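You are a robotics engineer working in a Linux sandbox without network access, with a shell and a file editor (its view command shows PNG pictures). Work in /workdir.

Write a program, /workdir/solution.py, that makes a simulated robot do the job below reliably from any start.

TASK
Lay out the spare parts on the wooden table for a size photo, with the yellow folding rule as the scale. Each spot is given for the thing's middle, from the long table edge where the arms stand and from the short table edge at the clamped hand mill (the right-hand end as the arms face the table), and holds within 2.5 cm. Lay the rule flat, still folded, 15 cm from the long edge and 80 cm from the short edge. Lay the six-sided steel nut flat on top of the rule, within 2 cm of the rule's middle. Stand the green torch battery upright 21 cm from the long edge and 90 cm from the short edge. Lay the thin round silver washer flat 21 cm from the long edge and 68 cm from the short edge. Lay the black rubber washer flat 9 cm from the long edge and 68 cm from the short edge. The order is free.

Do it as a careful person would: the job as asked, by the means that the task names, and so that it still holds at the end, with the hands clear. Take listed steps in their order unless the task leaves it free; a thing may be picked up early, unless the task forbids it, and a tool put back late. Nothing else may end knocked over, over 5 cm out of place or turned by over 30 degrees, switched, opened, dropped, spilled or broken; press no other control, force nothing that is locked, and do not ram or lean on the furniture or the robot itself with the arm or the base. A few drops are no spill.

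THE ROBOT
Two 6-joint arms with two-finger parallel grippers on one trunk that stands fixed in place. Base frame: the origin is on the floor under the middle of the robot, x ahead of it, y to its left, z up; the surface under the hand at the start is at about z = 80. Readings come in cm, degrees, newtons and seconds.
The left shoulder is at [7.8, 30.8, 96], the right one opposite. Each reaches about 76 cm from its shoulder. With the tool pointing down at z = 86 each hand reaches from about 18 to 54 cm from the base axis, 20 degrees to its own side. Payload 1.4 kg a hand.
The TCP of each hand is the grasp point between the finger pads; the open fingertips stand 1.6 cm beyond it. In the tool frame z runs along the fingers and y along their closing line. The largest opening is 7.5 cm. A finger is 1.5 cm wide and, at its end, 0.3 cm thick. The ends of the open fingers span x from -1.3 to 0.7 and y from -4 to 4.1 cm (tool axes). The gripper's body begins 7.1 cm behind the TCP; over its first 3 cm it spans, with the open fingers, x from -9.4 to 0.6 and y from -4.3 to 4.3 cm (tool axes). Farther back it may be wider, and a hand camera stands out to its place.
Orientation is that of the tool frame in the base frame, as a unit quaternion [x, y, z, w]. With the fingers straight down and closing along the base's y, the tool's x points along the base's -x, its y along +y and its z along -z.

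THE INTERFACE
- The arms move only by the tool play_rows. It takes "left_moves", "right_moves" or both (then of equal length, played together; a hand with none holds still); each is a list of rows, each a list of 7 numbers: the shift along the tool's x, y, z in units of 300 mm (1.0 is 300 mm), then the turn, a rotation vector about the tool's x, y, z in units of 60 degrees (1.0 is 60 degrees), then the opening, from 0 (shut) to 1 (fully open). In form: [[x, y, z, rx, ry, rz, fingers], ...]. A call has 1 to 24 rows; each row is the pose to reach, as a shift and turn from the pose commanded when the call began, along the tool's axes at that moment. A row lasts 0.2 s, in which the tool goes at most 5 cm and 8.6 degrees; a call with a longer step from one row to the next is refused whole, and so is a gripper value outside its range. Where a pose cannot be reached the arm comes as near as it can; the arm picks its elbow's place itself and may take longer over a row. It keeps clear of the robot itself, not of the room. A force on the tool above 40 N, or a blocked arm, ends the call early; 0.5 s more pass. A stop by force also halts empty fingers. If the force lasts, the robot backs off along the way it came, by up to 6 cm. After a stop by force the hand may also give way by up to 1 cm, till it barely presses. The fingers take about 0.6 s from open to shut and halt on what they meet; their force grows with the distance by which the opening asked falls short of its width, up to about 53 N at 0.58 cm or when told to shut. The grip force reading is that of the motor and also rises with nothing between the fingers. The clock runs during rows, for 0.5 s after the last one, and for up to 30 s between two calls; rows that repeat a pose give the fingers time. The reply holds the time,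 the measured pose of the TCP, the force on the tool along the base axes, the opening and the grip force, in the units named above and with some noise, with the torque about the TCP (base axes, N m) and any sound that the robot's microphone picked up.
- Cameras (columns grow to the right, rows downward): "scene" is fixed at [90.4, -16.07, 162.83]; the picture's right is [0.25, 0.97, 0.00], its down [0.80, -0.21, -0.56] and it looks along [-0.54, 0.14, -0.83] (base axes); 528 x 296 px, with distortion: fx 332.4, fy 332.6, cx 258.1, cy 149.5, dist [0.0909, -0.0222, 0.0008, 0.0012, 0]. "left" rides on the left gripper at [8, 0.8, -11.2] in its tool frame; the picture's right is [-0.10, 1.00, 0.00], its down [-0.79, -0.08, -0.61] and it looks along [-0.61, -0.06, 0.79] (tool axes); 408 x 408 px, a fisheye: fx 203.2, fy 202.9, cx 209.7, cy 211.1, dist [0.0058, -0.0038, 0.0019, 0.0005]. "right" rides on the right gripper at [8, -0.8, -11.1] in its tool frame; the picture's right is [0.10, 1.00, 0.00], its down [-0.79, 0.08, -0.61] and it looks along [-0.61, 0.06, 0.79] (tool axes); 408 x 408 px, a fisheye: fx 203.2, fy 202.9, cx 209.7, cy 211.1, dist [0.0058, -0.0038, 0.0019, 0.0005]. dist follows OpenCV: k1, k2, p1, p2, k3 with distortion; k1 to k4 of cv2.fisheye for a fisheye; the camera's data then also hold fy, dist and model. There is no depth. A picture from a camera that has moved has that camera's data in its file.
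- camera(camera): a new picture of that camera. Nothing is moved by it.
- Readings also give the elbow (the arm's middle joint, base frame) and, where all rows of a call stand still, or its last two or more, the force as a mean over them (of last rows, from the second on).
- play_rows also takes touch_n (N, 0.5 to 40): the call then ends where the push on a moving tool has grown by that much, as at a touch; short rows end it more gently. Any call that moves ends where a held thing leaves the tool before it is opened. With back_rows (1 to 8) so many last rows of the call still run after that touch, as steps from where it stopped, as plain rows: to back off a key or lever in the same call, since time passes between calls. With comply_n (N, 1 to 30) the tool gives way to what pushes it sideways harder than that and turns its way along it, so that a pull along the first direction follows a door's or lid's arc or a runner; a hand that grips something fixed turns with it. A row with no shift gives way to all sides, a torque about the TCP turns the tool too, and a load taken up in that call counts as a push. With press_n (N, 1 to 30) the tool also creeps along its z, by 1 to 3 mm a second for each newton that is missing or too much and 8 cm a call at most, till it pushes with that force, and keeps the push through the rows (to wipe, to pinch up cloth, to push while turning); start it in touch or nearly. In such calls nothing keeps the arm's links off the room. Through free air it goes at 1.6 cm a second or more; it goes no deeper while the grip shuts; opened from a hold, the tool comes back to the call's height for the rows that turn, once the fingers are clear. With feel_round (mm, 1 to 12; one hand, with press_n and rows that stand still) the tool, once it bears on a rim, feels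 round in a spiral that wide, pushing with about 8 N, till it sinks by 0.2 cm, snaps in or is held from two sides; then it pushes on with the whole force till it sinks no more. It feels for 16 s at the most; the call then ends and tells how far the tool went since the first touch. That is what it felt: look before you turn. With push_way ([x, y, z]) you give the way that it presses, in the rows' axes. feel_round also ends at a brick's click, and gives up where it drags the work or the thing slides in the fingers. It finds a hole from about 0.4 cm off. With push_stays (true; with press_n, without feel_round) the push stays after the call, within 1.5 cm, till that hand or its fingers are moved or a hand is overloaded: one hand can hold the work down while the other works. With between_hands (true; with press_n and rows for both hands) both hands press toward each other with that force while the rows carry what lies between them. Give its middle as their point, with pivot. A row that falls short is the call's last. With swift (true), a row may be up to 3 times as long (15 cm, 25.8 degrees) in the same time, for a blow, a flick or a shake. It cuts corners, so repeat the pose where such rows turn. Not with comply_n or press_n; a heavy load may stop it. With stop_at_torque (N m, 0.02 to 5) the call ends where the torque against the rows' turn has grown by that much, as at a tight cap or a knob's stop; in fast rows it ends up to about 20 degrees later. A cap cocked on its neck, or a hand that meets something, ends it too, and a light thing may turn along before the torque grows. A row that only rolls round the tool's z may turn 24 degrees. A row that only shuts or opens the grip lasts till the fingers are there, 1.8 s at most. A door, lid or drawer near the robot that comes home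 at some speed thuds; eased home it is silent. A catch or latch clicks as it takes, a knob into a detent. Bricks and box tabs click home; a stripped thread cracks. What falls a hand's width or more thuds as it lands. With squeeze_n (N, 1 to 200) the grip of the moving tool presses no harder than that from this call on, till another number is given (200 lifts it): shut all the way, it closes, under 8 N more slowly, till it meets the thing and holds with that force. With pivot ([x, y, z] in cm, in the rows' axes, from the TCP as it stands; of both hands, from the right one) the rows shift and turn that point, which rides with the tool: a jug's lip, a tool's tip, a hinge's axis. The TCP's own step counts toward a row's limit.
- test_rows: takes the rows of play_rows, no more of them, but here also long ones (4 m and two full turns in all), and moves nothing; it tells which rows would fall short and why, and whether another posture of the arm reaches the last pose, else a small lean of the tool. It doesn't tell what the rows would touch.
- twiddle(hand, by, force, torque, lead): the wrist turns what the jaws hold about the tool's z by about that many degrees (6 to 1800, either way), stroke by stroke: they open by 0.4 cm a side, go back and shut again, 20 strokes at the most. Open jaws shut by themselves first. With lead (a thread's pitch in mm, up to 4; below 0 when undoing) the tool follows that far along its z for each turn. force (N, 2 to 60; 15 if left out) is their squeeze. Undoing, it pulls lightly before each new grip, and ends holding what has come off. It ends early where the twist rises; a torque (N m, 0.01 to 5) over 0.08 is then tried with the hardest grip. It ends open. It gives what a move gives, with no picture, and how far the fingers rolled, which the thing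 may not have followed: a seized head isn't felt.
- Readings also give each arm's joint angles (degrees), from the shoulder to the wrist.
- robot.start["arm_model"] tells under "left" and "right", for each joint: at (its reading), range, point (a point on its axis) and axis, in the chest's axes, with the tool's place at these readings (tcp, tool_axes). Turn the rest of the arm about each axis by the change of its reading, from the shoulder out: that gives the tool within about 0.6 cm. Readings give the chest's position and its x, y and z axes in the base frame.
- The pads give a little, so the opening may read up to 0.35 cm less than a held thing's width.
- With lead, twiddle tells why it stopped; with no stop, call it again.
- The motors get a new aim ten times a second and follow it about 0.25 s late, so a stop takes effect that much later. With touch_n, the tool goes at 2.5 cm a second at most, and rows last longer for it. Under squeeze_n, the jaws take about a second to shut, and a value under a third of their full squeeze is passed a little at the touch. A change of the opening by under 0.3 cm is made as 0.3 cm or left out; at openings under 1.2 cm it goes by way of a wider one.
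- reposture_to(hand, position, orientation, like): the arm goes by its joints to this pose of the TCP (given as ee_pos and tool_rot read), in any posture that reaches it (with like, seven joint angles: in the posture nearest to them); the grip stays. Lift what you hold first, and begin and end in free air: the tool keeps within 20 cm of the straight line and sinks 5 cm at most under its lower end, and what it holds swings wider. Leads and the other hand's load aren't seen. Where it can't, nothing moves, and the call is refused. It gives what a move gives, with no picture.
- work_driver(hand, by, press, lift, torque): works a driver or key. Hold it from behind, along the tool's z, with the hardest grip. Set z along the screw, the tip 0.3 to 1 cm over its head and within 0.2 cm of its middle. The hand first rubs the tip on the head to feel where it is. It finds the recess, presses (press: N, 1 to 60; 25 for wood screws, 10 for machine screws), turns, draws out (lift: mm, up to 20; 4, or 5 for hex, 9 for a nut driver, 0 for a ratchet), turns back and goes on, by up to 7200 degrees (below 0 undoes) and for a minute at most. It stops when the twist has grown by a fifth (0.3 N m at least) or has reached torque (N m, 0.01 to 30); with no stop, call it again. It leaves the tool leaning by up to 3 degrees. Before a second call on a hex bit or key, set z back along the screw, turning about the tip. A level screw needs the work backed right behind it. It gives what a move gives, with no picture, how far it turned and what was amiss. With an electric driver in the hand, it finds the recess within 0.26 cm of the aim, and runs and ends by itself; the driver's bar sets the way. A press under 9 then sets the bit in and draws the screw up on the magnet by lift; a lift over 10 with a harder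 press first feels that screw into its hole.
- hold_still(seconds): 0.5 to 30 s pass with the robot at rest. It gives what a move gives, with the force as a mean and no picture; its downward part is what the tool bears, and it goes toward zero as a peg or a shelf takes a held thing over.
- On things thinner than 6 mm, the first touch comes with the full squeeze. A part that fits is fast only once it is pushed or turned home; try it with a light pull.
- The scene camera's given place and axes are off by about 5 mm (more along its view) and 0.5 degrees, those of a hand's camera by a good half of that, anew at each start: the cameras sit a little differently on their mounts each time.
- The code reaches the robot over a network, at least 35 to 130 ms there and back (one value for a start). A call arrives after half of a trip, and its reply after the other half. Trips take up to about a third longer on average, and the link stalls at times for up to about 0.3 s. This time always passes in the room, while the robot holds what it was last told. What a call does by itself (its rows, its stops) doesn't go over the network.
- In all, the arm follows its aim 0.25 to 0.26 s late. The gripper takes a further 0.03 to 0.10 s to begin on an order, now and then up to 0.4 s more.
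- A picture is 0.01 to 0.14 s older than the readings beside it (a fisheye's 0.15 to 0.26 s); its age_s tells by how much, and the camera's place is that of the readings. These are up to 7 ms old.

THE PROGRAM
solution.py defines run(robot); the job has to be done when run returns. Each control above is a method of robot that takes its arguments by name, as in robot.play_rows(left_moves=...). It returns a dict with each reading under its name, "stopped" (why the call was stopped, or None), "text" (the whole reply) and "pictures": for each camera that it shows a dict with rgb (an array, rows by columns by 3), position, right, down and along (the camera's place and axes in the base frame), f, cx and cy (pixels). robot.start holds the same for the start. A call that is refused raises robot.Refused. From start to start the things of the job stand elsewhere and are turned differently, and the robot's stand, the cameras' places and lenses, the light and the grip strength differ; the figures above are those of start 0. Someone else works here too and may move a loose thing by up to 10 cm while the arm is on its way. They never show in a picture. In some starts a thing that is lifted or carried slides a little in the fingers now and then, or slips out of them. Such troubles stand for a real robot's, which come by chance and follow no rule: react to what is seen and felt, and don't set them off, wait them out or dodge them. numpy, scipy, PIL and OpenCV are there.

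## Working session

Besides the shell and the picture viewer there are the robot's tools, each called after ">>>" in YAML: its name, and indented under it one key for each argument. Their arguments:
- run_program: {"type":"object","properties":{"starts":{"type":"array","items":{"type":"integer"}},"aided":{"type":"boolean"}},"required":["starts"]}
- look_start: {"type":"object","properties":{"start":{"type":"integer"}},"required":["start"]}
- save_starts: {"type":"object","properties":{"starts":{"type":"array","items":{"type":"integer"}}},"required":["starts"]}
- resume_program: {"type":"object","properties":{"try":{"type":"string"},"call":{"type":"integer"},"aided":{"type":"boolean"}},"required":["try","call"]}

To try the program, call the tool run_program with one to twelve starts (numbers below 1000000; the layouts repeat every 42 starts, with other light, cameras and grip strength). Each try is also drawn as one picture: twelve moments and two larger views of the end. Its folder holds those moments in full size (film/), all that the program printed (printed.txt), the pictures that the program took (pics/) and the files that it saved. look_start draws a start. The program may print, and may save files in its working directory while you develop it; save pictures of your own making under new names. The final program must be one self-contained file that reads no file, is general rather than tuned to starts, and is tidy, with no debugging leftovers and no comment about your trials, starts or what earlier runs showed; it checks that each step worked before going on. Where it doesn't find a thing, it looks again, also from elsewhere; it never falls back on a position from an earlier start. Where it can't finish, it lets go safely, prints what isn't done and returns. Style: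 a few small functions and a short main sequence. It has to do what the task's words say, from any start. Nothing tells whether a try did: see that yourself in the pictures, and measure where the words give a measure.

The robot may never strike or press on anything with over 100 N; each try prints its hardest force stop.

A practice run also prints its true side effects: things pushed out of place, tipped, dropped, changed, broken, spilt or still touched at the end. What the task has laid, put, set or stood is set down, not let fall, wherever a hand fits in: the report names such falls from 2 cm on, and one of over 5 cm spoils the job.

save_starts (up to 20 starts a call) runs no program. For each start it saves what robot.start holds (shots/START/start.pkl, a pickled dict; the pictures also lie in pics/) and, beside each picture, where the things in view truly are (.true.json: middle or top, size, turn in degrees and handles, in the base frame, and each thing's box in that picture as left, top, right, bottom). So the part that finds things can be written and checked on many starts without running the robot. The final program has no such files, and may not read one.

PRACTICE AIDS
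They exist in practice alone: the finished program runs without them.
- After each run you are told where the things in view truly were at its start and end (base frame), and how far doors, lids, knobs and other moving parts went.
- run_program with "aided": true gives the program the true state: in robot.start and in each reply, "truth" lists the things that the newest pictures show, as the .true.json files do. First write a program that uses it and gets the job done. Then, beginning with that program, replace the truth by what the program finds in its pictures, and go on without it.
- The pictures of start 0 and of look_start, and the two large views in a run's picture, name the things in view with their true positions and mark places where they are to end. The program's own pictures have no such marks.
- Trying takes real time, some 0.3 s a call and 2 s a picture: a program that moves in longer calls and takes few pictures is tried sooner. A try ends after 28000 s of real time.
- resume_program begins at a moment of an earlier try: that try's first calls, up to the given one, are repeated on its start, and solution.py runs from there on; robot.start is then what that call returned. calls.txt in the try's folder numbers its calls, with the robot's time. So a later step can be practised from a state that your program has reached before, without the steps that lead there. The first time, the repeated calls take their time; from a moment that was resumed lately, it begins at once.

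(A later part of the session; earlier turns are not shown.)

```bash
cd /workdir; ls; wc -l src/*.py dev/*.py; cat src/10_geom.py src/20_calib.py
```

```text
dev
pics
runs
shots
solution.py
src
start0
v
  102 src/10_geom.py
  195 src/20_calib.py
  119 src/30_arm.py
  222 src/40_see.py
  137 src/50_table.py
  134 src/60_plan.py
  140 src/70_act.py
   35 dev/cam.py
   26 dev/exp1.py
   16 dev/exp2.py
   17 dev/exp3.py
   45 dev/exp4.py
   33 dev/exp_base.py
   23 dev/fit2.py
   29 dev/fit_model.py
  133 dev/gt.py
   19 dev/hooks.py
   26 dev/kin.py
   36 dev/lib.py
   27 dev/ortho.py
   12 dev/sheet.py
    7 dev/show_gt.py
   14 dev/t_cal.py
   14 dev/t_plan.py
   34 dev/t_see.py
   41 dev/tips.py
 1636 total
"""Lays out a rule, a nut, a battery and two washers on the table for a size photo.

The hand cameras do all the seeing. A survey of the table first calibrates both arms (from
the table's edge, the wood grain and the fingertips) and measures the two edges. Each thing
is then looked at closely, pinched, carried low, set down and checked. Units: cm, degrees.
"""
from dataclasses import dataclass
from itertools import combinations

import cv2
import numpy as np
from scipy import ndimage
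from scipy.optimize import least_squares, minimize
from scipy.spatial.transform import Rotation

TOP = 80.0                              # height of the table top
UP = np.array([0.0, 0.0, 1.0])
JOINTS = [0, 1, 3, 4, 5, 6]             # the six real joints among the seven readings
TIP_CORNER = np.array([0.62, 0.2, 1.6])  # a finger's near corner: tool x, y past the pad, z


# ---------------------------------------------------------------- geometry

def rot(vector):
    """Rotation matrix of a rotation vector in degrees."""
    return cv2.Rodrigues(np.radians(np.asarray(vector, float)))[0]


def rot_vector(matrix):
    return Rotation.from_matrix(matrix).as_rotvec(degrees=True)


def tool_axes(yaw, lean):
    """Fingers down, turned by yaw, their tips leaning outward by lean."""
    return rot([0, 0, yaw]) @ rot([0, -lean, 0]) @ np.diag([-1.0, 1.0, -1.0])


def heading(yaw):
    return np.array([np.cos(np.radians(yaw)), np.sin(np.radians(yaw))])


def wrap(angle, period):
    return (angle + period / 2) % period - period / 2


def chain(axes, points, angles):
    """Rigid motions (R, t) of the links when the joints turn by these angles."""
    R, t, links = np.eye(3), np.zeros(3), []
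    for axis, point, angle in zip(axes, points, angles):
        Q = rot(axis * angle)
        R, t = R @ Q, t + R @ (point - Q @ point)
        links.append((R, t))
    return links


class View:
    """A hand camera's picture. R and c are its best known pose, R0 and c0 the pose as read."""

    def __init__(self, picture, arm):
        self.rgb, self.side, self.opening = picture["rgb"], arm.side, arm.opening
        self.focal = np.array([picture["f"], picture["fy"]])
        self.middle = np.array([picture["cx"], picture["cy"]])
        self.dist = np.r_[np.asarray(picture["dist"])[::-1], 1.0]
        axes = np.array([picture["right"], picture["down"], picture["along"]]).T
        self.R0, self.c0 = Rotation.from_matrix(axes).as_matrix(), np.array(picture["position"])
        self.R, self.c = self.R0, self.c0
        self.tcp0, self.tool0 = arm.read_pos, arm.read_rot
        self.joints = arm.kinematics(arm.angles)[2:]

    def pixels(self, local):
        """Pixels of points in the camera's own axes."""
        r = np.hypot(local[..., 0], local[..., 1]) + 1e-9
        angle = np.arctan2(r, local[..., 2])
        scale = angle * np.polyval(self.dist, angle ** 2) / r
        return local[..., :2] * scale[..., None] * self.focal + self.middle

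    def rays(self, pixels):
        """Unit rays, in the camera's own axes, through pixels."""
        xy = (pixels - self.middle) / self.focal
        r = np.linalg.norm(xy, axis=-1, keepdims=True) + 1e-9
        angle = r
        for _ in range(4):
            angle = r / np.polyval(self.dist, angle ** 2)
        return np.concatenate([xy * np.sin(angle) / r, np.cos(angle)], -1)

    def local(self, points):
        return (np.asarray(points, float) - self.c) @ self.R

    def project(self, points):
        return self.pixels(self.local(points))

    def plan(self, image, xs, ys, z=TOP):
        """The image as seen from straight above: rows along x, columns along y."""
        x, y = np.meshgrid(xs, ys, indexing="ij")
        uv = self.project(np.dstack([x, y, np.full_like(x, z)])).astype(np.float32)
        return cv2.remap(image, uv[..., 0], uv[..., 1], cv2.INTER_LINEAR)


def on_table(rays, origins, z=TOP):
    """Where rays (base axes) meet a level plane, as x and y."""
    return (origins + rays * ((z - origins[..., 2]) / rays[..., 2])[..., None])[..., :2]


# ---------------------------------------------------------------- calibration

# An arm's error: six joint offsets, a shift, and the camera's turn and shift on its mount.
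ERROR_SPREAD = np.array([1.5, .5, .5, 4, 3, 3, 3, 3, 3, .4, .4, .4, .3, .3, .3])
VIEW_SPREAD = np.array([.2, .2, .2, .07, .07, .07])     # what that leaves in a single picture
GRAIN_CELL = 0.2


def arm_motion(error, joints):
    """Rigid motion from the hand as read to the hand as it truly is."""
    R, t = chain(*joints, error[:6])[-1]
    return R, t + error[6:9]


def camera_pose(view, error, extra=np.zeros(6)):
    R, t = arm_motion(error, view.joints)
    return (rot(extra[:3]) @ R @ view.R0 @ rot(error[9:12]),
            R @ (view.c0 + view.tool0 @ error[12:15]) + t + extra[3:])


def wood_mask(rgb):
    r, g, b = np.moveaxis(cv2.GaussianBlur(rgb, (0, 0), 0.8).astype(np.float32) + 4, 2, 0)
    red, yellow = np.log(r / g), np.log(g / b)
    return (red > .12) & (red < .6) & (yellow > .08) & (yellow < 1.9 * red) & (r > 70)


def fingertip_rays(view):
    """(ray, place in the tool frame) of each fingertip that stands out against the table."""
    found, zoom, half = [], 4, 16
    for sign in (-1, 1):
        corner = (TIP_CORNER + [0, view.opening / 2, 0]) * [1, sign, 1]
        u, v = view.pixels((view.tcp0 + view.tool0 @ corner - view.c0) @ view.R0)
        crop = np.array([[1 / zoom, 0, u - half], [0, 1 / zoom, v - half]])
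        red = cv2.warpAffine(view.rgb[..., 0], crop, (2 * half * zoom,) * 2,
                             flags=cv2.INTER_CUBIC | cv2.WARP_INVERSE_MAP).astype(float)
        dark, bright = np.percentile(red, [2, 50])
        labels = ndimage.label(red < (dark + bright) / 2)[0]
        stems = labels[-1][labels[-1] > 0]
        if bright > dark + 60 and len(stems):
            cells = np.argwhere(labels == np.bincount(stems).argmax())
            row, col = cells[cells[:, 0] <= cells[0, 0] + 1].mean(0)
            if row > zoom:
                found.append((view.rays(crop @ [col, row, 1]), corner))
    return found


def edge_points(view, axis, across, along):
    """Points where the table top begins, on scan lines that run along +x (axis 0) or +y (1)."""
    image = np.dstack([view.rgb[..., 0], wood_mask(view.rgb), view.rgb.max(2) > 12])
    grids = (across, along) if axis == 0 else (along, across)
    lines = np.moveaxis(view.plan(image.astype(np.float32), *grids), axis, 1)
    step, points = across[1] - across[0], []
    near = int(0.7 / step)
    for line, place in zip(lines, along):
        slope = ndimage.gaussian_filter1d(line[:, 0], 0.15 / step, order=1)
        wood = np.roll(ndimage.uniform_filter1d(line[:, 1], near), -near)
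        seen = ndimage.minimum_filter1d(line[:, 2], 2 * near)
        score = (slope * (wood > .8) * (seen > .9))[near:-2 * near]
        i = near + score.argmax()
        if score.max() > 25 * step and slope[i] >= max(slope[i - 1], slope[i + 1]):
            a, b, c = slope[i - 1:i + 2]
            at = across[i] + step * (a - c) / (2 * (a - 2 * b + c) - 1e-9)
            points.append([at, place, TOP] if axis == 0 else [place, at, TOP])
    return np.array(points).reshape(-1, 3)


def straight(points, axis, band=0.6):
    """The largest share of the points that lie on one line, nearly square to the axis."""
    best = np.zeros(len(points), bool)
    for a, b in combinations(points, 2):
        slope = (b - a)[axis] / (b - a)[1 - axis]
        near = abs((points - a)[:, axis] - slope * (points - a)[:, 1 - axis]) < band / 2
        if abs(slope) < 0.2 and near.sum() > best.sum():
            best = near
    return points[best]


def grain(view, xs, ys):
    """The wood's fine pattern seen from above, and where it is seen sharply enough."""
    wood = cv2.erode(wood_mask(view.rgb).astype(np.float32), np.ones((9, 9)))
    shade = view.plan(np.log(view.rgb.astype(np.float32).mean(2) + 10), xs, ys)
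    height = view.c[2] - TOP
    far = (xs[:, None] - view.c[0]) ** 2 + (ys - view.c[1]) ** 2 + height ** 2
    good = np.float32((view.plan(wood, xs, ys) > .99) & (far < 0.4 * height * view.focal[0]))
    fine, coarse = (cv2.GaussianBlur(shade * good, (0, 0), s)
                    / (cv2.GaussianBlur(good, (0, 0), s) + 1e-4) for s in (0.8, 3))
    return np.clip(fine - coarse, -.03, .03) * good, good


def match_grain(first, second, reach):
    """(cell in the first, cell in the second, weight matrix) of the patches that agree."""
    (a, good_a), (b, good_b), r, h, w = first, second, int(reach / GRAIN_CELL), 12, 20
    for i in range(h + r, a.shape[0] - h - r, 18):
        for j in range(w + r, a.shape[1] - w - r, 30):
            patch = np.s_[i - h:i + h, j - w:j + w]
            if min(good_a[patch].mean(), good_b[patch].mean()) < .85:
                continue
            fit = cv2.matchTemplate(b[i - h - r:i + h + r, j - w - r:j + w + r], a[patch],
                                    cv2.TM_CCOEFF_NORMED)
            u, v = np.unravel_index(fit.argmax(), fit.shape)
            if fit[u, v] < .5 or min(u, v) == 0 or max(u, v) == 2 * r:
                continue
            k = fit[u - 1:u + 2, v - 1:v + 2]
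            twist = (k[0, 2] + k[2, 0] - k[0, 0] - k[2, 2]) / 4
            bend = np.array([[2 * k[1, 1] - k[0, 1] - k[2, 1], twist],
                             [twist, 2 * k[1, 1] - k[1, 0] - k[1, 2]]])
            if np.linalg.eigvalsh(bend)[0] > 1e-3:
                rest = np.linalg.solve(bend, [k[2, 1] - k[0, 1], k[1, 2] - k[1, 0]]) / 2
                yield ((i, j), rest + [i + u - r, j + v - r],
                       np.linalg.cholesky(bend / (1.02 - k[1, 1])).T * 5 / GRAIN_CELL)


class Calibration:
    """Both arms' errors and the table's long edge, fitted to a set of pictures."""

    def __init__(self):
        self.error = {"left": np.zeros(15), "right": np.zeros(15)}
        self.edge_x, self.views, self.matched = None, [], {}

    def correct(self, view):
        view.R, view.c = camera_pose(view, self.error[view.side])
        return view

    def fit(self, views):
        self.views = [self.correct(view) for view in views]
        self.solve(self.edge_rays(4.5), [])
        for reach in (1.6, 0.8, 0.6):
            self.solve(self.edge_rays(reach + 1.2), self.grain_rays(reach))

    def edge_rays(self, reach):
        found = []
        for i, view in enumerate(self.views):
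            points = edge_points(view, 0, self.edge_x + np.arange(-reach, reach + .7, .05),
                                 view.c[1] + np.arange(-30, 31, 3.0))
            points = straight(points, 0)
            if len(points) >= 6:
                found += [(i, ray / np.linalg.norm(ray)) for ray in view.local(points)]
        return found

    def grain_rays(self, reach):
        xs = self.edge_x + np.arange(1.0, 33, GRAIN_CELL)
        ys = np.arange(-65.0, 60, GRAIN_CELL)
        grains, found = [grain(view, xs, ys) for view in self.views], []
        for i, j in combinations(range(len(self.views)), 2):
            for *cells, weight in match_grain(grains[i], grains[j], reach):
                a, b = (np.r_[np.multiply(cell, GRAIN_CELL) + [xs[0], ys[0]], TOP] for cell in cells)
                found.append((i, j, self.views[i].local(a), self.views[j].local(b), weight))
        self.matched = {side: sum(self.views[m[0]].side == self.views[m[1]].side == side
                                  for m in found) for side in self.error}
        return found

    def solve(self, edges, matches):
        views = self.views
        tips = [(view, ray, corner) for view in views for ray, corner in fingertip_rays(view)]
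        edges, matches = ([np.array(column) for column in zip(*rows)] for rows in (edges, matches))

        def unpack(x):
            error = {"left": x[:15], "right": x[15:30]}
            poses = [camera_pose(view, error[view.side], extra)
                     for view, extra in zip(views, x[31:].reshape(-1, 6))]
            return error, np.array([p[0] for p in poses]), np.array([p[1] for p in poses])

        def residuals(x):
            error, R, c = unpack(x)
            seen = [np.zeros(0)]
            if edges:
                i, ray = edges
                normal = np.cross([0, 1, 0], [x[30], 0, TOP] - c[i])
                seen.append(np.einsum("nij,nj,ni->n", R[i], ray, normal)
                            / np.linalg.norm(normal, axis=1) / 0.003)
            if matches:
                i, j, ray_i, ray_j, weight = matches
                gap = (on_table(np.einsum("nij,nj->ni", R[i], ray_i), c[i])
                       - on_table(np.einsum("nij,nj->ni", R[j], ray_j), c[j]))
                seen.append(np.einsum("nij,nj->ni", weight, gap).ravel())
            turns = {side: rot(e[9:12]) for side, e in error.items()}
            for view, ray, corner in tips:
                tip = view.tcp0 - view.c0 + view.tool0 @ (corner - error[view.side][12:15])
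                tip = tip @ view.R0 @ turns[view.side]
                seen.append((tip / np.linalg.norm(tip) - ray) / 0.003)
            seen = np.concatenate(seen)
            moved = [place - view.c0 + (turn @ view.R0.T - np.eye(3)) @ (view.tcp0 - view.c0)
                     for view, turn, place in zip(views, R, c)]
            return np.r_[np.sign(seen) * 2 * np.sqrt(np.log1p((seen / 2) ** 2)),
                         x[:30] / np.tile(ERROR_SPREAD, 2), np.ravel(moved) / 2,
                         (x[31:].reshape(-1, 6) / VIEW_SPREAD).ravel()]

        start = np.r_[self.error["left"], self.error["right"], self.edge_x, np.zeros(6 * len(views))]
        x = least_squares(residuals, start, max_nfev=25, ftol=1e-3).x
        self.error, R, c = unpack(x)
        self.edge_x = x[30]
        for view, turn, place in zip(views, R, c):
            view.R, view.c = turn, place
```

```bash
cd /workdir; cat src/30_arm.py src/40_see.py
```

```text
# ---------------------------------------------------------------- arms

TRAVEL_Z = TOP + 11     # the tool's height at which an empty hand clears all the things


class Arm:
    """One arm. Poses given and returned are true poses, as far as the calibration knows."""

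    def __init__(self, robot, side, calibration):
        self.robot, self.side, self.calibration = robot, side, calibration
        model = robot.start["arm_model"][side]
        chest, axes = np.array(robot.start["chest position"]), np.array(robot.start["chest axes"])
        self.rest, self.limits = np.array(model["at"])[JOINTS], np.array(model["range"])[JOINTS]
        self.points = np.array(model["point"])[JOINTS] @ axes + chest
        self.axes = np.array(model["axis"])[JOINTS] @ axes
        self.axes /= np.linalg.norm(self.axes, axis=1, keepdims=True)
        self.rest_pos = np.array(model["tcp"]) @ axes + chest
        self.rest_rot = Rotation.from_matrix((np.array(model["tool_axes"]) @ axes).T).as_matrix()
        self.base = self.points[0, :2]
        self.read(robot.start)
        self.aim_pos, self.aim_rot, self.fingers = self.read_pos, self.read_rot, 1.0

    def read(self, reply):
        self.read_pos = np.array(reply[f"{self.side}_ee_pos"])
        self.read_rot = Rotation.from_quat(reply[f"{self.side}_tool_rot"]).as_matrix()
        self.angles = np.array(reply[f"{self.side}_joint angles"])[JOINTS]
        self.opening = reply[f"{self.side}_opening"]

    def kinematics(self, angles):
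        """Tool position and axes, and the joints' axes and points, at these joint angles."""
        links = chain(self.axes, self.points, angles - self.rest)
        R, t = links[-1]
        return (R @ self.rest_pos + t, R @ self.rest_rot,
                np.array([R @ a for (R, _), a in zip(links, self.axes)]),
                np.array([R @ p + t for (R, t), p in zip(links, self.points)]))

    def solve(self, pos, axes):
        """Joint readings at which the tool truly has this pose, or None if there are none."""
        error = self.calibration.error[self.side]
        angles = np.array([0.0, 35, 70, 60, 90, 0])
        for _ in range(40):
            at, turn, joint_axes, points = self.kinematics(angles + error[:6])
            miss = np.r_[pos - error[6:9] - at, 20 * np.radians(rot_vector(axes @ turn.T))]
            if np.linalg.norm(miss) < 0.01:
                return angles
            jacobian = np.r_[np.cross(joint_axes, at - points).T, 20 * joint_axes.T]
            step = np.degrees(np.linalg.solve(jacobian.T @ jacobian + np.eye(6), jacobian.T @ miss))
            angles = np.clip(angles + step * min(1, 25 / abs(step).max()), *self.limits.T)
        return None

    def reaches(self, pos, axes):
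        """True if the pose is reached with the elbow bent and room left in every joint."""
        angles = self.solve(np.asarray(pos, float), axes)
        return (angles is not None and angles[2] > 36
                and (angles > self.limits[:, 0] + 2).all() and (angles < self.limits[:, 1] - 2).all())

    def pose(self):
        R, t = arm_motion(self.calibration.error[self.side], self.kinematics(self.angles)[2:])
        return R @ self.read_pos + t, R @ self.read_rot

    def move(self, pos, axes, opening=None, speed=15.0, settle=0, **options):
        """Aims at a pose along a straight line; returns why it was stopped, or None."""
        angles = self.solve(np.asarray(pos, float), axes)
        if angles is None:
            raise Trouble(f"the {self.side} hand can't reach {np.round(pos, 1)}")
        goal_pos, goal_rot = self.kinematics(angles)[:2]
        if opening is not None:
            self.fingers = float(np.clip(opening / 7.5, 0, 1))
        shift = self.aim_rot.T @ (goal_pos - self.aim_pos)
        turn = rot_vector(self.aim_rot.T @ goal_rot)
        count = np.ceil(max(np.linalg.norm(shift) / (0.2 * speed), np.linalg.norm(turn) / 7, 1))
        count = min(int(count), 24 - settle)
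        shares = np.minimum(np.arange(1, count + settle + 1) / count, 1)
        rows = [[*map(float, np.r_[s * shift / 30, s * turn / 60]), self.fingers] for s in shares]
        reply = self.robot.play_rows(**{f"{self.side}_moves": rows}, **options)
        self.read(reply)
        self.aim_pos, self.aim_rot = ((self.read_pos, self.read_rot) if reply["stopped"]
                                      else (goal_pos, goal_rot))
        return reply["stopped"]

    def within_reach(self, pos, axes):
        """The position, drawn toward the shoulder as far as need be."""
        pos, inward = np.array(pos, float), -np.r_[heading(self.bearing(pos)), 0]
        for _ in range(30):
            if self.reaches(pos, axes):
                break
            pos += inward
        return pos

    def travel(self, pos, axes, opening=None):
        """Goes to a pose with an empty hand: up, across above the things, and down."""
        here, turned = self.pose()
        pos = self.within_reach(pos, axes)
        if np.linalg.norm((pos - here)[:2]) > 3 or np.linalg.norm(rot_vector(axes @ turned.T)) > 20:
            if here[2] < TRAVEL_Z - 1.5:
                self.move(self.within_reach(np.r_[here[:2], TRAVEL_Z], turned), turned)
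            if pos[2] < TRAVEL_Z - 1.5:
                self.move(self.within_reach(np.r_[pos[:2], TRAVEL_Z], axes), axes, opening, 22)
        if self.move(pos, axes, opening, 22 if pos[2] > TRAVEL_Z - 1.5 else 10, settle=1):
            raise Trouble(f"the {self.side} hand was stopped on its way")

    def park(self):
        side = 1 if self.side == "left" else -1
        pos = np.array([self.base[0] + 22, self.base[1] + 4 * side, TOP + 20])
        if np.linalg.norm(self.pose()[0] - pos) > 4:
            self.travel(pos, tool_axes(0, 0))

    def look(self):
        picture = self.robot.camera(camera=self.side)["pictures"][self.side]
        return self.calibration.correct(View(picture, self))

    def bearing(self, xy):
        return np.degrees(np.arctan2(*(np.asarray(xy)[:2] - self.base)[::-1]))


class Trouble(Exception):
    """A step that didn't work out."""


# ---------------------------------------------------------------- seeing the things

@dataclass(frozen=True)
class Kind:
    """What a thing looks like, how it is handled and where it goes."""
    name: str
    colour: str             # the key of its mask in Sight.masks
    width: float            # across the fingers
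    height: float
    spot: tuple             # from the long edge, from the short edge
    tips: float = 0.0       # height of the fingertips while they hold it
    squeeze: float = 20.0
    length: float = 0.0     # of the straight part, if it is long
    hole: float = 0.0
    period: float = 0.0     # the turn after which it looks the same; 0 if round


RULE = Kind("folding rule", "yellow", 1.6, 1.65, (15, 80), 0.1, 40, length=22, period=180)
NUT = Kind("steel nut", "grey", 1.7, 0.8, (15, 80), 0.15, 30, hole=0.88, period=60)
BATTERY = Kind("battery", "green", 3.2, 6.1, (21, 90), 2.2, 40)
STEEL = Kind("silver washer", "grey", 2.4, 0.25, (21, 68), 0.0, 25, hole=1.0)
RUBBER = Kind("rubber washer", "grey", 1.8, 0.4, (9, 68), 0.0, 12, hole=0.72)
KINDS = (RUBBER, STEEL, RULE, BATTERY, NUT)
RINGS = (RUBBER, STEEL, NUT)
GREEN_BAND = (0.45, 3.6)                # where the battery is green
WOOD = np.array([200.0, 145.0, 100.0])  # pictures are balanced so that the table has this colour
FINGER = np.array([[.7, 0, 1.7], [.7, .4, 1.7], [-.9, 0, 1.7], [.7, 1.3, -3], [.7, 3, -7],
                   [.7, 0, -7], [-8, 0, -7], [-8, 3, -7]])


@dataclass
class Place:
    """Where a thing was seen: the middle of its underside, its turn, and how well it fitted."""
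    xy: np.ndarray
    yaw: float = 0.0
    z: float = TOP
    score: float = 0.0


def polygon(corners, count):
    """Points along the sides of a polygon, short of its corners, and their outward normals."""
    share = np.linspace(.15, .85, count)[:, None]
    sides = [(a, b - a) for a, b in zip(corners, np.roll(corners, -1, 0))]
    return (np.concatenate([a + share * d for a, d in sides]),
            np.concatenate([[np.array([d[1], -d[0]]) / np.hypot(*d)] * count for _, d in sides]))


def footprint(kind, width):
    """A thing's outline from above at yaw 0, where two of the nut's flats face along y."""
    if kind.length:
        return polygon(np.array([[1, -1], [1, 1], [-1, 1], [-1, -1]]) * [kind.length, width] / 2, 9)
    if kind.period:
        return polygon(heading(np.arange(0, 360, 60)).T * width / np.sqrt(3), 4)
    normals = heading(np.arange(0, 360, 15)).T
    return normals * width / 2, normals


def edges_of(kind, place, eye):
    """Points on the thing's edges that show from the eye, and the edges' directions there."""
    turn, middle = rot([0, 0, place.yaw]), np.r_[place.xy, place.z]

    def rim(width, z):
        points, normals = (np.c_[a, np.zeros(len(a))] @ turn.T for a in footprint(kind, width))
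        points = points + middle + z * UP
        facing = np.sum(normals * (eye - points), 1) / np.linalg.norm(eye - points, axis=1)
        return points, np.cross(UP, normals), facing

    if kind is BATTERY:
        rims = [(p[f > .1], d[f > .1]) for p, d, f in (rim(kind.width, z) for z in GREEN_BAND)]
        aside = np.cross(UP, eye - middle)
        aside *= kind.width / 2 / np.linalg.norm(aside)
        heights = np.linspace(*GREEN_BAND, 9)[1:-1, None] * UP
        rims += [(middle + heights + s * aside, [UP] * len(heights)) for s in (-1, 1)]
    else:
        (top, along, facing), (foot, _, _) = rim(kind.width, kind.height), rim(kind.width, 0)
        if kind is RULE:
            rims = [(np.where(facing[:, None] > 0, foot, top), along)]
        else:
            rims = [(top, along), (foot[facing > .1][::2], along[facing > .1][::2]),
                    tuple(a[::2] for a in rim(kind.hole, kind.height)[:2])]
    return tuple(np.concatenate(part) for part in zip(*rims))


class Sight:
    """Finds the things in one picture."""

    def __init__(self, view):
        self.view, self.clear = view, self.clear_part(view)
        rgb = cv2.GaussianBlur(view.rgb.astype(np.float32), (0, 0), 0.6)
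        wood = wood_mask(view.rgb) & self.clear
        gain = WOOD / np.median(rgb[wood], 0) if wood.sum() > 500 else np.ones(3)
        logs = np.log(rgb * gain + 12).astype(np.float32)
        r, g, b = np.moveaxis(logs, 2, 0)
        self.shade = g - np.log(WOOD[1] + 12)
        lime = 2 * g - r - b
        self.masks = {"yellow": (lime > .3) & (r - g > .02) & (r - g < .36) & (g - b > .5),
                      "green": (lime > .22) & (r - g < .1) & (g - b < .62) & (self.shade < -.5),
                      "grey": (r - b < .35) & (lime < .22)}
        self.features = {"yellow": lime[..., None] / .55, "green": lime[..., None] / .4,
                         "grey": np.dstack([g / .8, (r - b) / .4])}

    @staticmethod
    def clear_part(view):
        """The part of the picture that is inside the lens's circle and not hidden by the hand."""
        def seen(points):
            local = (view.tcp0 + np.asarray(points) @ view.tool0.T - view.c0) @ view.R0
            return view.pixels(local).round().astype(np.int32)

        mask = np.zeros(view.rgb.shape[:2], np.uint8)
        cv2.circle(mask, tuple(view.middle.round().astype(int).tolist()), 228, 1, -1)
        mask[275:] = 0
        for sign in (-1, 1):
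            hull = cv2.convexHull(seen((FINGER + [0, view.opening / 2, 0]) * [1, sign, 1]))
            cv2.fillConvexPoly(mask, hull, 0)
        return cv2.erode(mask, np.ones((7, 7)), borderValue=0) > 0

    def sample(self, image, uv):
        flat = uv.reshape(-1, uv.shape[-2], 2).astype(np.float32)
        values = cv2.remap(image.astype(np.float32, copy=False), flat, None, cv2.INTER_LINEAR)
        return values.reshape(*uv.shape[:-1], -1)

    def shows(self, points):
        return self.sample(self.clear, self.view.project(np.atleast_2d(points)))[..., 0] > .5

    def scores(self, kind, place, shifts):
        """How well the thing's edges fit the picture at each of these shifts of a place."""
        points, along = edges_of(kind, place, self.view.c)
        tangent = self.view.project(points + .01 * along) - self.view.project(points)
        normal = tangent[:, ::-1] * [1, -1] / np.linalg.norm(tangent, axis=1, keepdims=True)
        uv = self.view.project(points + np.c_[shifts, np.zeros(len(shifts))][:, None])
        feature = self.features[kind.colour]
        step = self.sample(feature, uv + 1.3 * normal) - self.sample(feature, uv - 1.3 * normal)
        clear = self.sample(self.clear, uv)[..., 0]
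        strength = np.sqrt(np.linalg.norm(step, axis=-1) + .05) - np.sqrt(.05)
        return (strength * clear).sum(1) / np.maximum(clear.sum(1), .6 * len(points))

    def fit(self, kind, guess, reach=0.8):
        """The best-fitting place near a guess."""
        best = Place(np.array(guess.xy, float), guess.yaw, guess.z, -1.0)
        turns = {RULE: np.arange(-4, 4.1, 1), NUT: np.arange(-30, 30, 10)}.get(kind, [0])
        for step, count, scale in ((.1, int(reach / .1), 1), (.03, 4, .25)):
            ticks = np.arange(-count, count + 1) * step
            shifts = np.dstack(np.meshgrid(ticks, ticks)).reshape(-1, 2)
            around = best
            for turn in turns:
                trial = Place(around.xy, around.yaw + turn * scale, guess.z)
                scores = self.scores(kind, trial, shifts)
                if scores.max() > best.score:
                    best = Place(trial.xy + shifts[scores.argmax()], trial.yaw, guess.z, scores.max())
        return best

    def blobs(self, colour, z):
        """For each patch of this colour, its pixels cast onto the level z (x, y)."""
        labels = ndimage.label(self.masks[colour] & self.clear)[0]
        for number, box in enumerate(ndimage.find_objects(labels), 1):
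            cells = np.argwhere(labels[box] == number) + [box[0].start, box[1].start]
            rays = self.view.rays(cells[:, ::-1].astype(float)) @ self.view.R.T
            if 12 <= len(cells) < 9000 and rays[:, 2].max() < -.3:
                yield on_table(rays, self.view.c, z)

    def around(self, image, place, radius, height):
        """The image's values on a level circle about a place, where the picture shows it."""
        circle = place.xy + radius * heading(np.arange(0, 360, 15)).T
        points = np.c_[circle, np.full(len(circle), place.z + height)]
        return self.sample(image, self.view.project(points))[self.shows(points), 0]

    def ring_at(self, xy, z=TOP):
        """Fits the three rings near a point. Each place's score says how likely it is that kind."""
        fits = {kind: self.fit(kind, Place(xy, 0, z), .7) for kind in RINGS}
        larger = (fits[STEEL].score - max(fits[RUBBER].score, fits[NUT].score)) / .08
        kind = STEEL if larger > 0 else max((RUBBER, NUT), key=lambda k: fits[k].score)
        best, middle = fits[kind], (kind.width + kind.hole) / 4
        face = self.around(self.masks["grey"], best, middle, kind.height)
        beside = self.around(self.masks["grey"], best, kind.width / 2 + .7, kind.height / 2)
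        if (min(len(face), len(beside)) < 16 or face.mean() < .7 or beside.mean() > .3
                or best.score < .45):
            return None
        darker = (-.42 - self.around(self.shade, best, middle, kind.height).mean()) / .15
        self.debug = (fits[RUBBER].score, fits[STEEL].score, fits[NUT].score, face.mean(), beside.mean(), darker)
        likely = {STEEL: larger, RUBBER: min(-larger, darker), NUT: min(-larger, max(-darker, -.3))}
        return {k: Place(fits[k].xy, fits[k].yaw, z, np.clip(likely[k], -1, 1)) for k in RINGS}

    def rings(self, zone):
        for points in self.blobs("grey", TOP + .4):
            middle = points.mean(0)
            if zone(middle) and .35 < np.linalg.norm(points - middle, axis=1).max() < 2.4:
                yield self.ring_at(middle)

    def rules(self, zone):
        for points in self.blobs("yellow", TOP + 1):
            middle = points.mean(0)
            axes = np.linalg.eigh(np.cov(points.T))[1]
            (left, back), (right, front) = np.percentile((points - middle) @ axes, [.5, 99.5], 0)
            if zone(middle) and right - left < 5.5 and 9 < front - back < RULE.length + 4:
                yaw = np.degrees(np.arctan2(axes[1, 1], axes[0, 1]))
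                ends = (back + RULE.length / 2, front - RULE.length / 2)
                fits = [self.fit(RULE, Place(middle + axes[:, 1] * end, yaw), 1.2) for end in ends]
                yield max(fits, key=lambda place: place.score)

    def batteries(self, zone):
        for points in self.blobs("green", TOP + np.mean(GREEN_BAND)):
            middle = points.mean(0)
            away = (middle - self.view.c[:2]) / np.linalg.norm(middle - self.view.c[:2])
            if zone(middle) and 1 < np.linalg.norm(points - middle, axis=1).max() < 6:
                yield self.fit(BATTERY, Place(middle + 1.2 * away), 1.2)

    def candidates(self, kind, zone):
        """Places in the zone at which this kind may be, each scored from -1 to 1."""
        def near(xy):
            return zone(xy) and self.sharpness(xy) > .012

        if kind in RINGS:
            return [fits[kind] for fits in self.rings(near) if fits]
        found = self.rules(near) if kind is RULE else self.batteries(near)
        return [Place(p.xy, p.yaw, p.z, min(1, (p.score - .3) / .15)) for p in found if p.score > .3]

    def sharpness(self, xy):
        """Radians of view per centimetre of table, in the worse direction."""
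        height = self.view.c[2] - TOP
        return height / (np.sum((xy - self.view.c[:2]) ** 2) + height ** 2)
```

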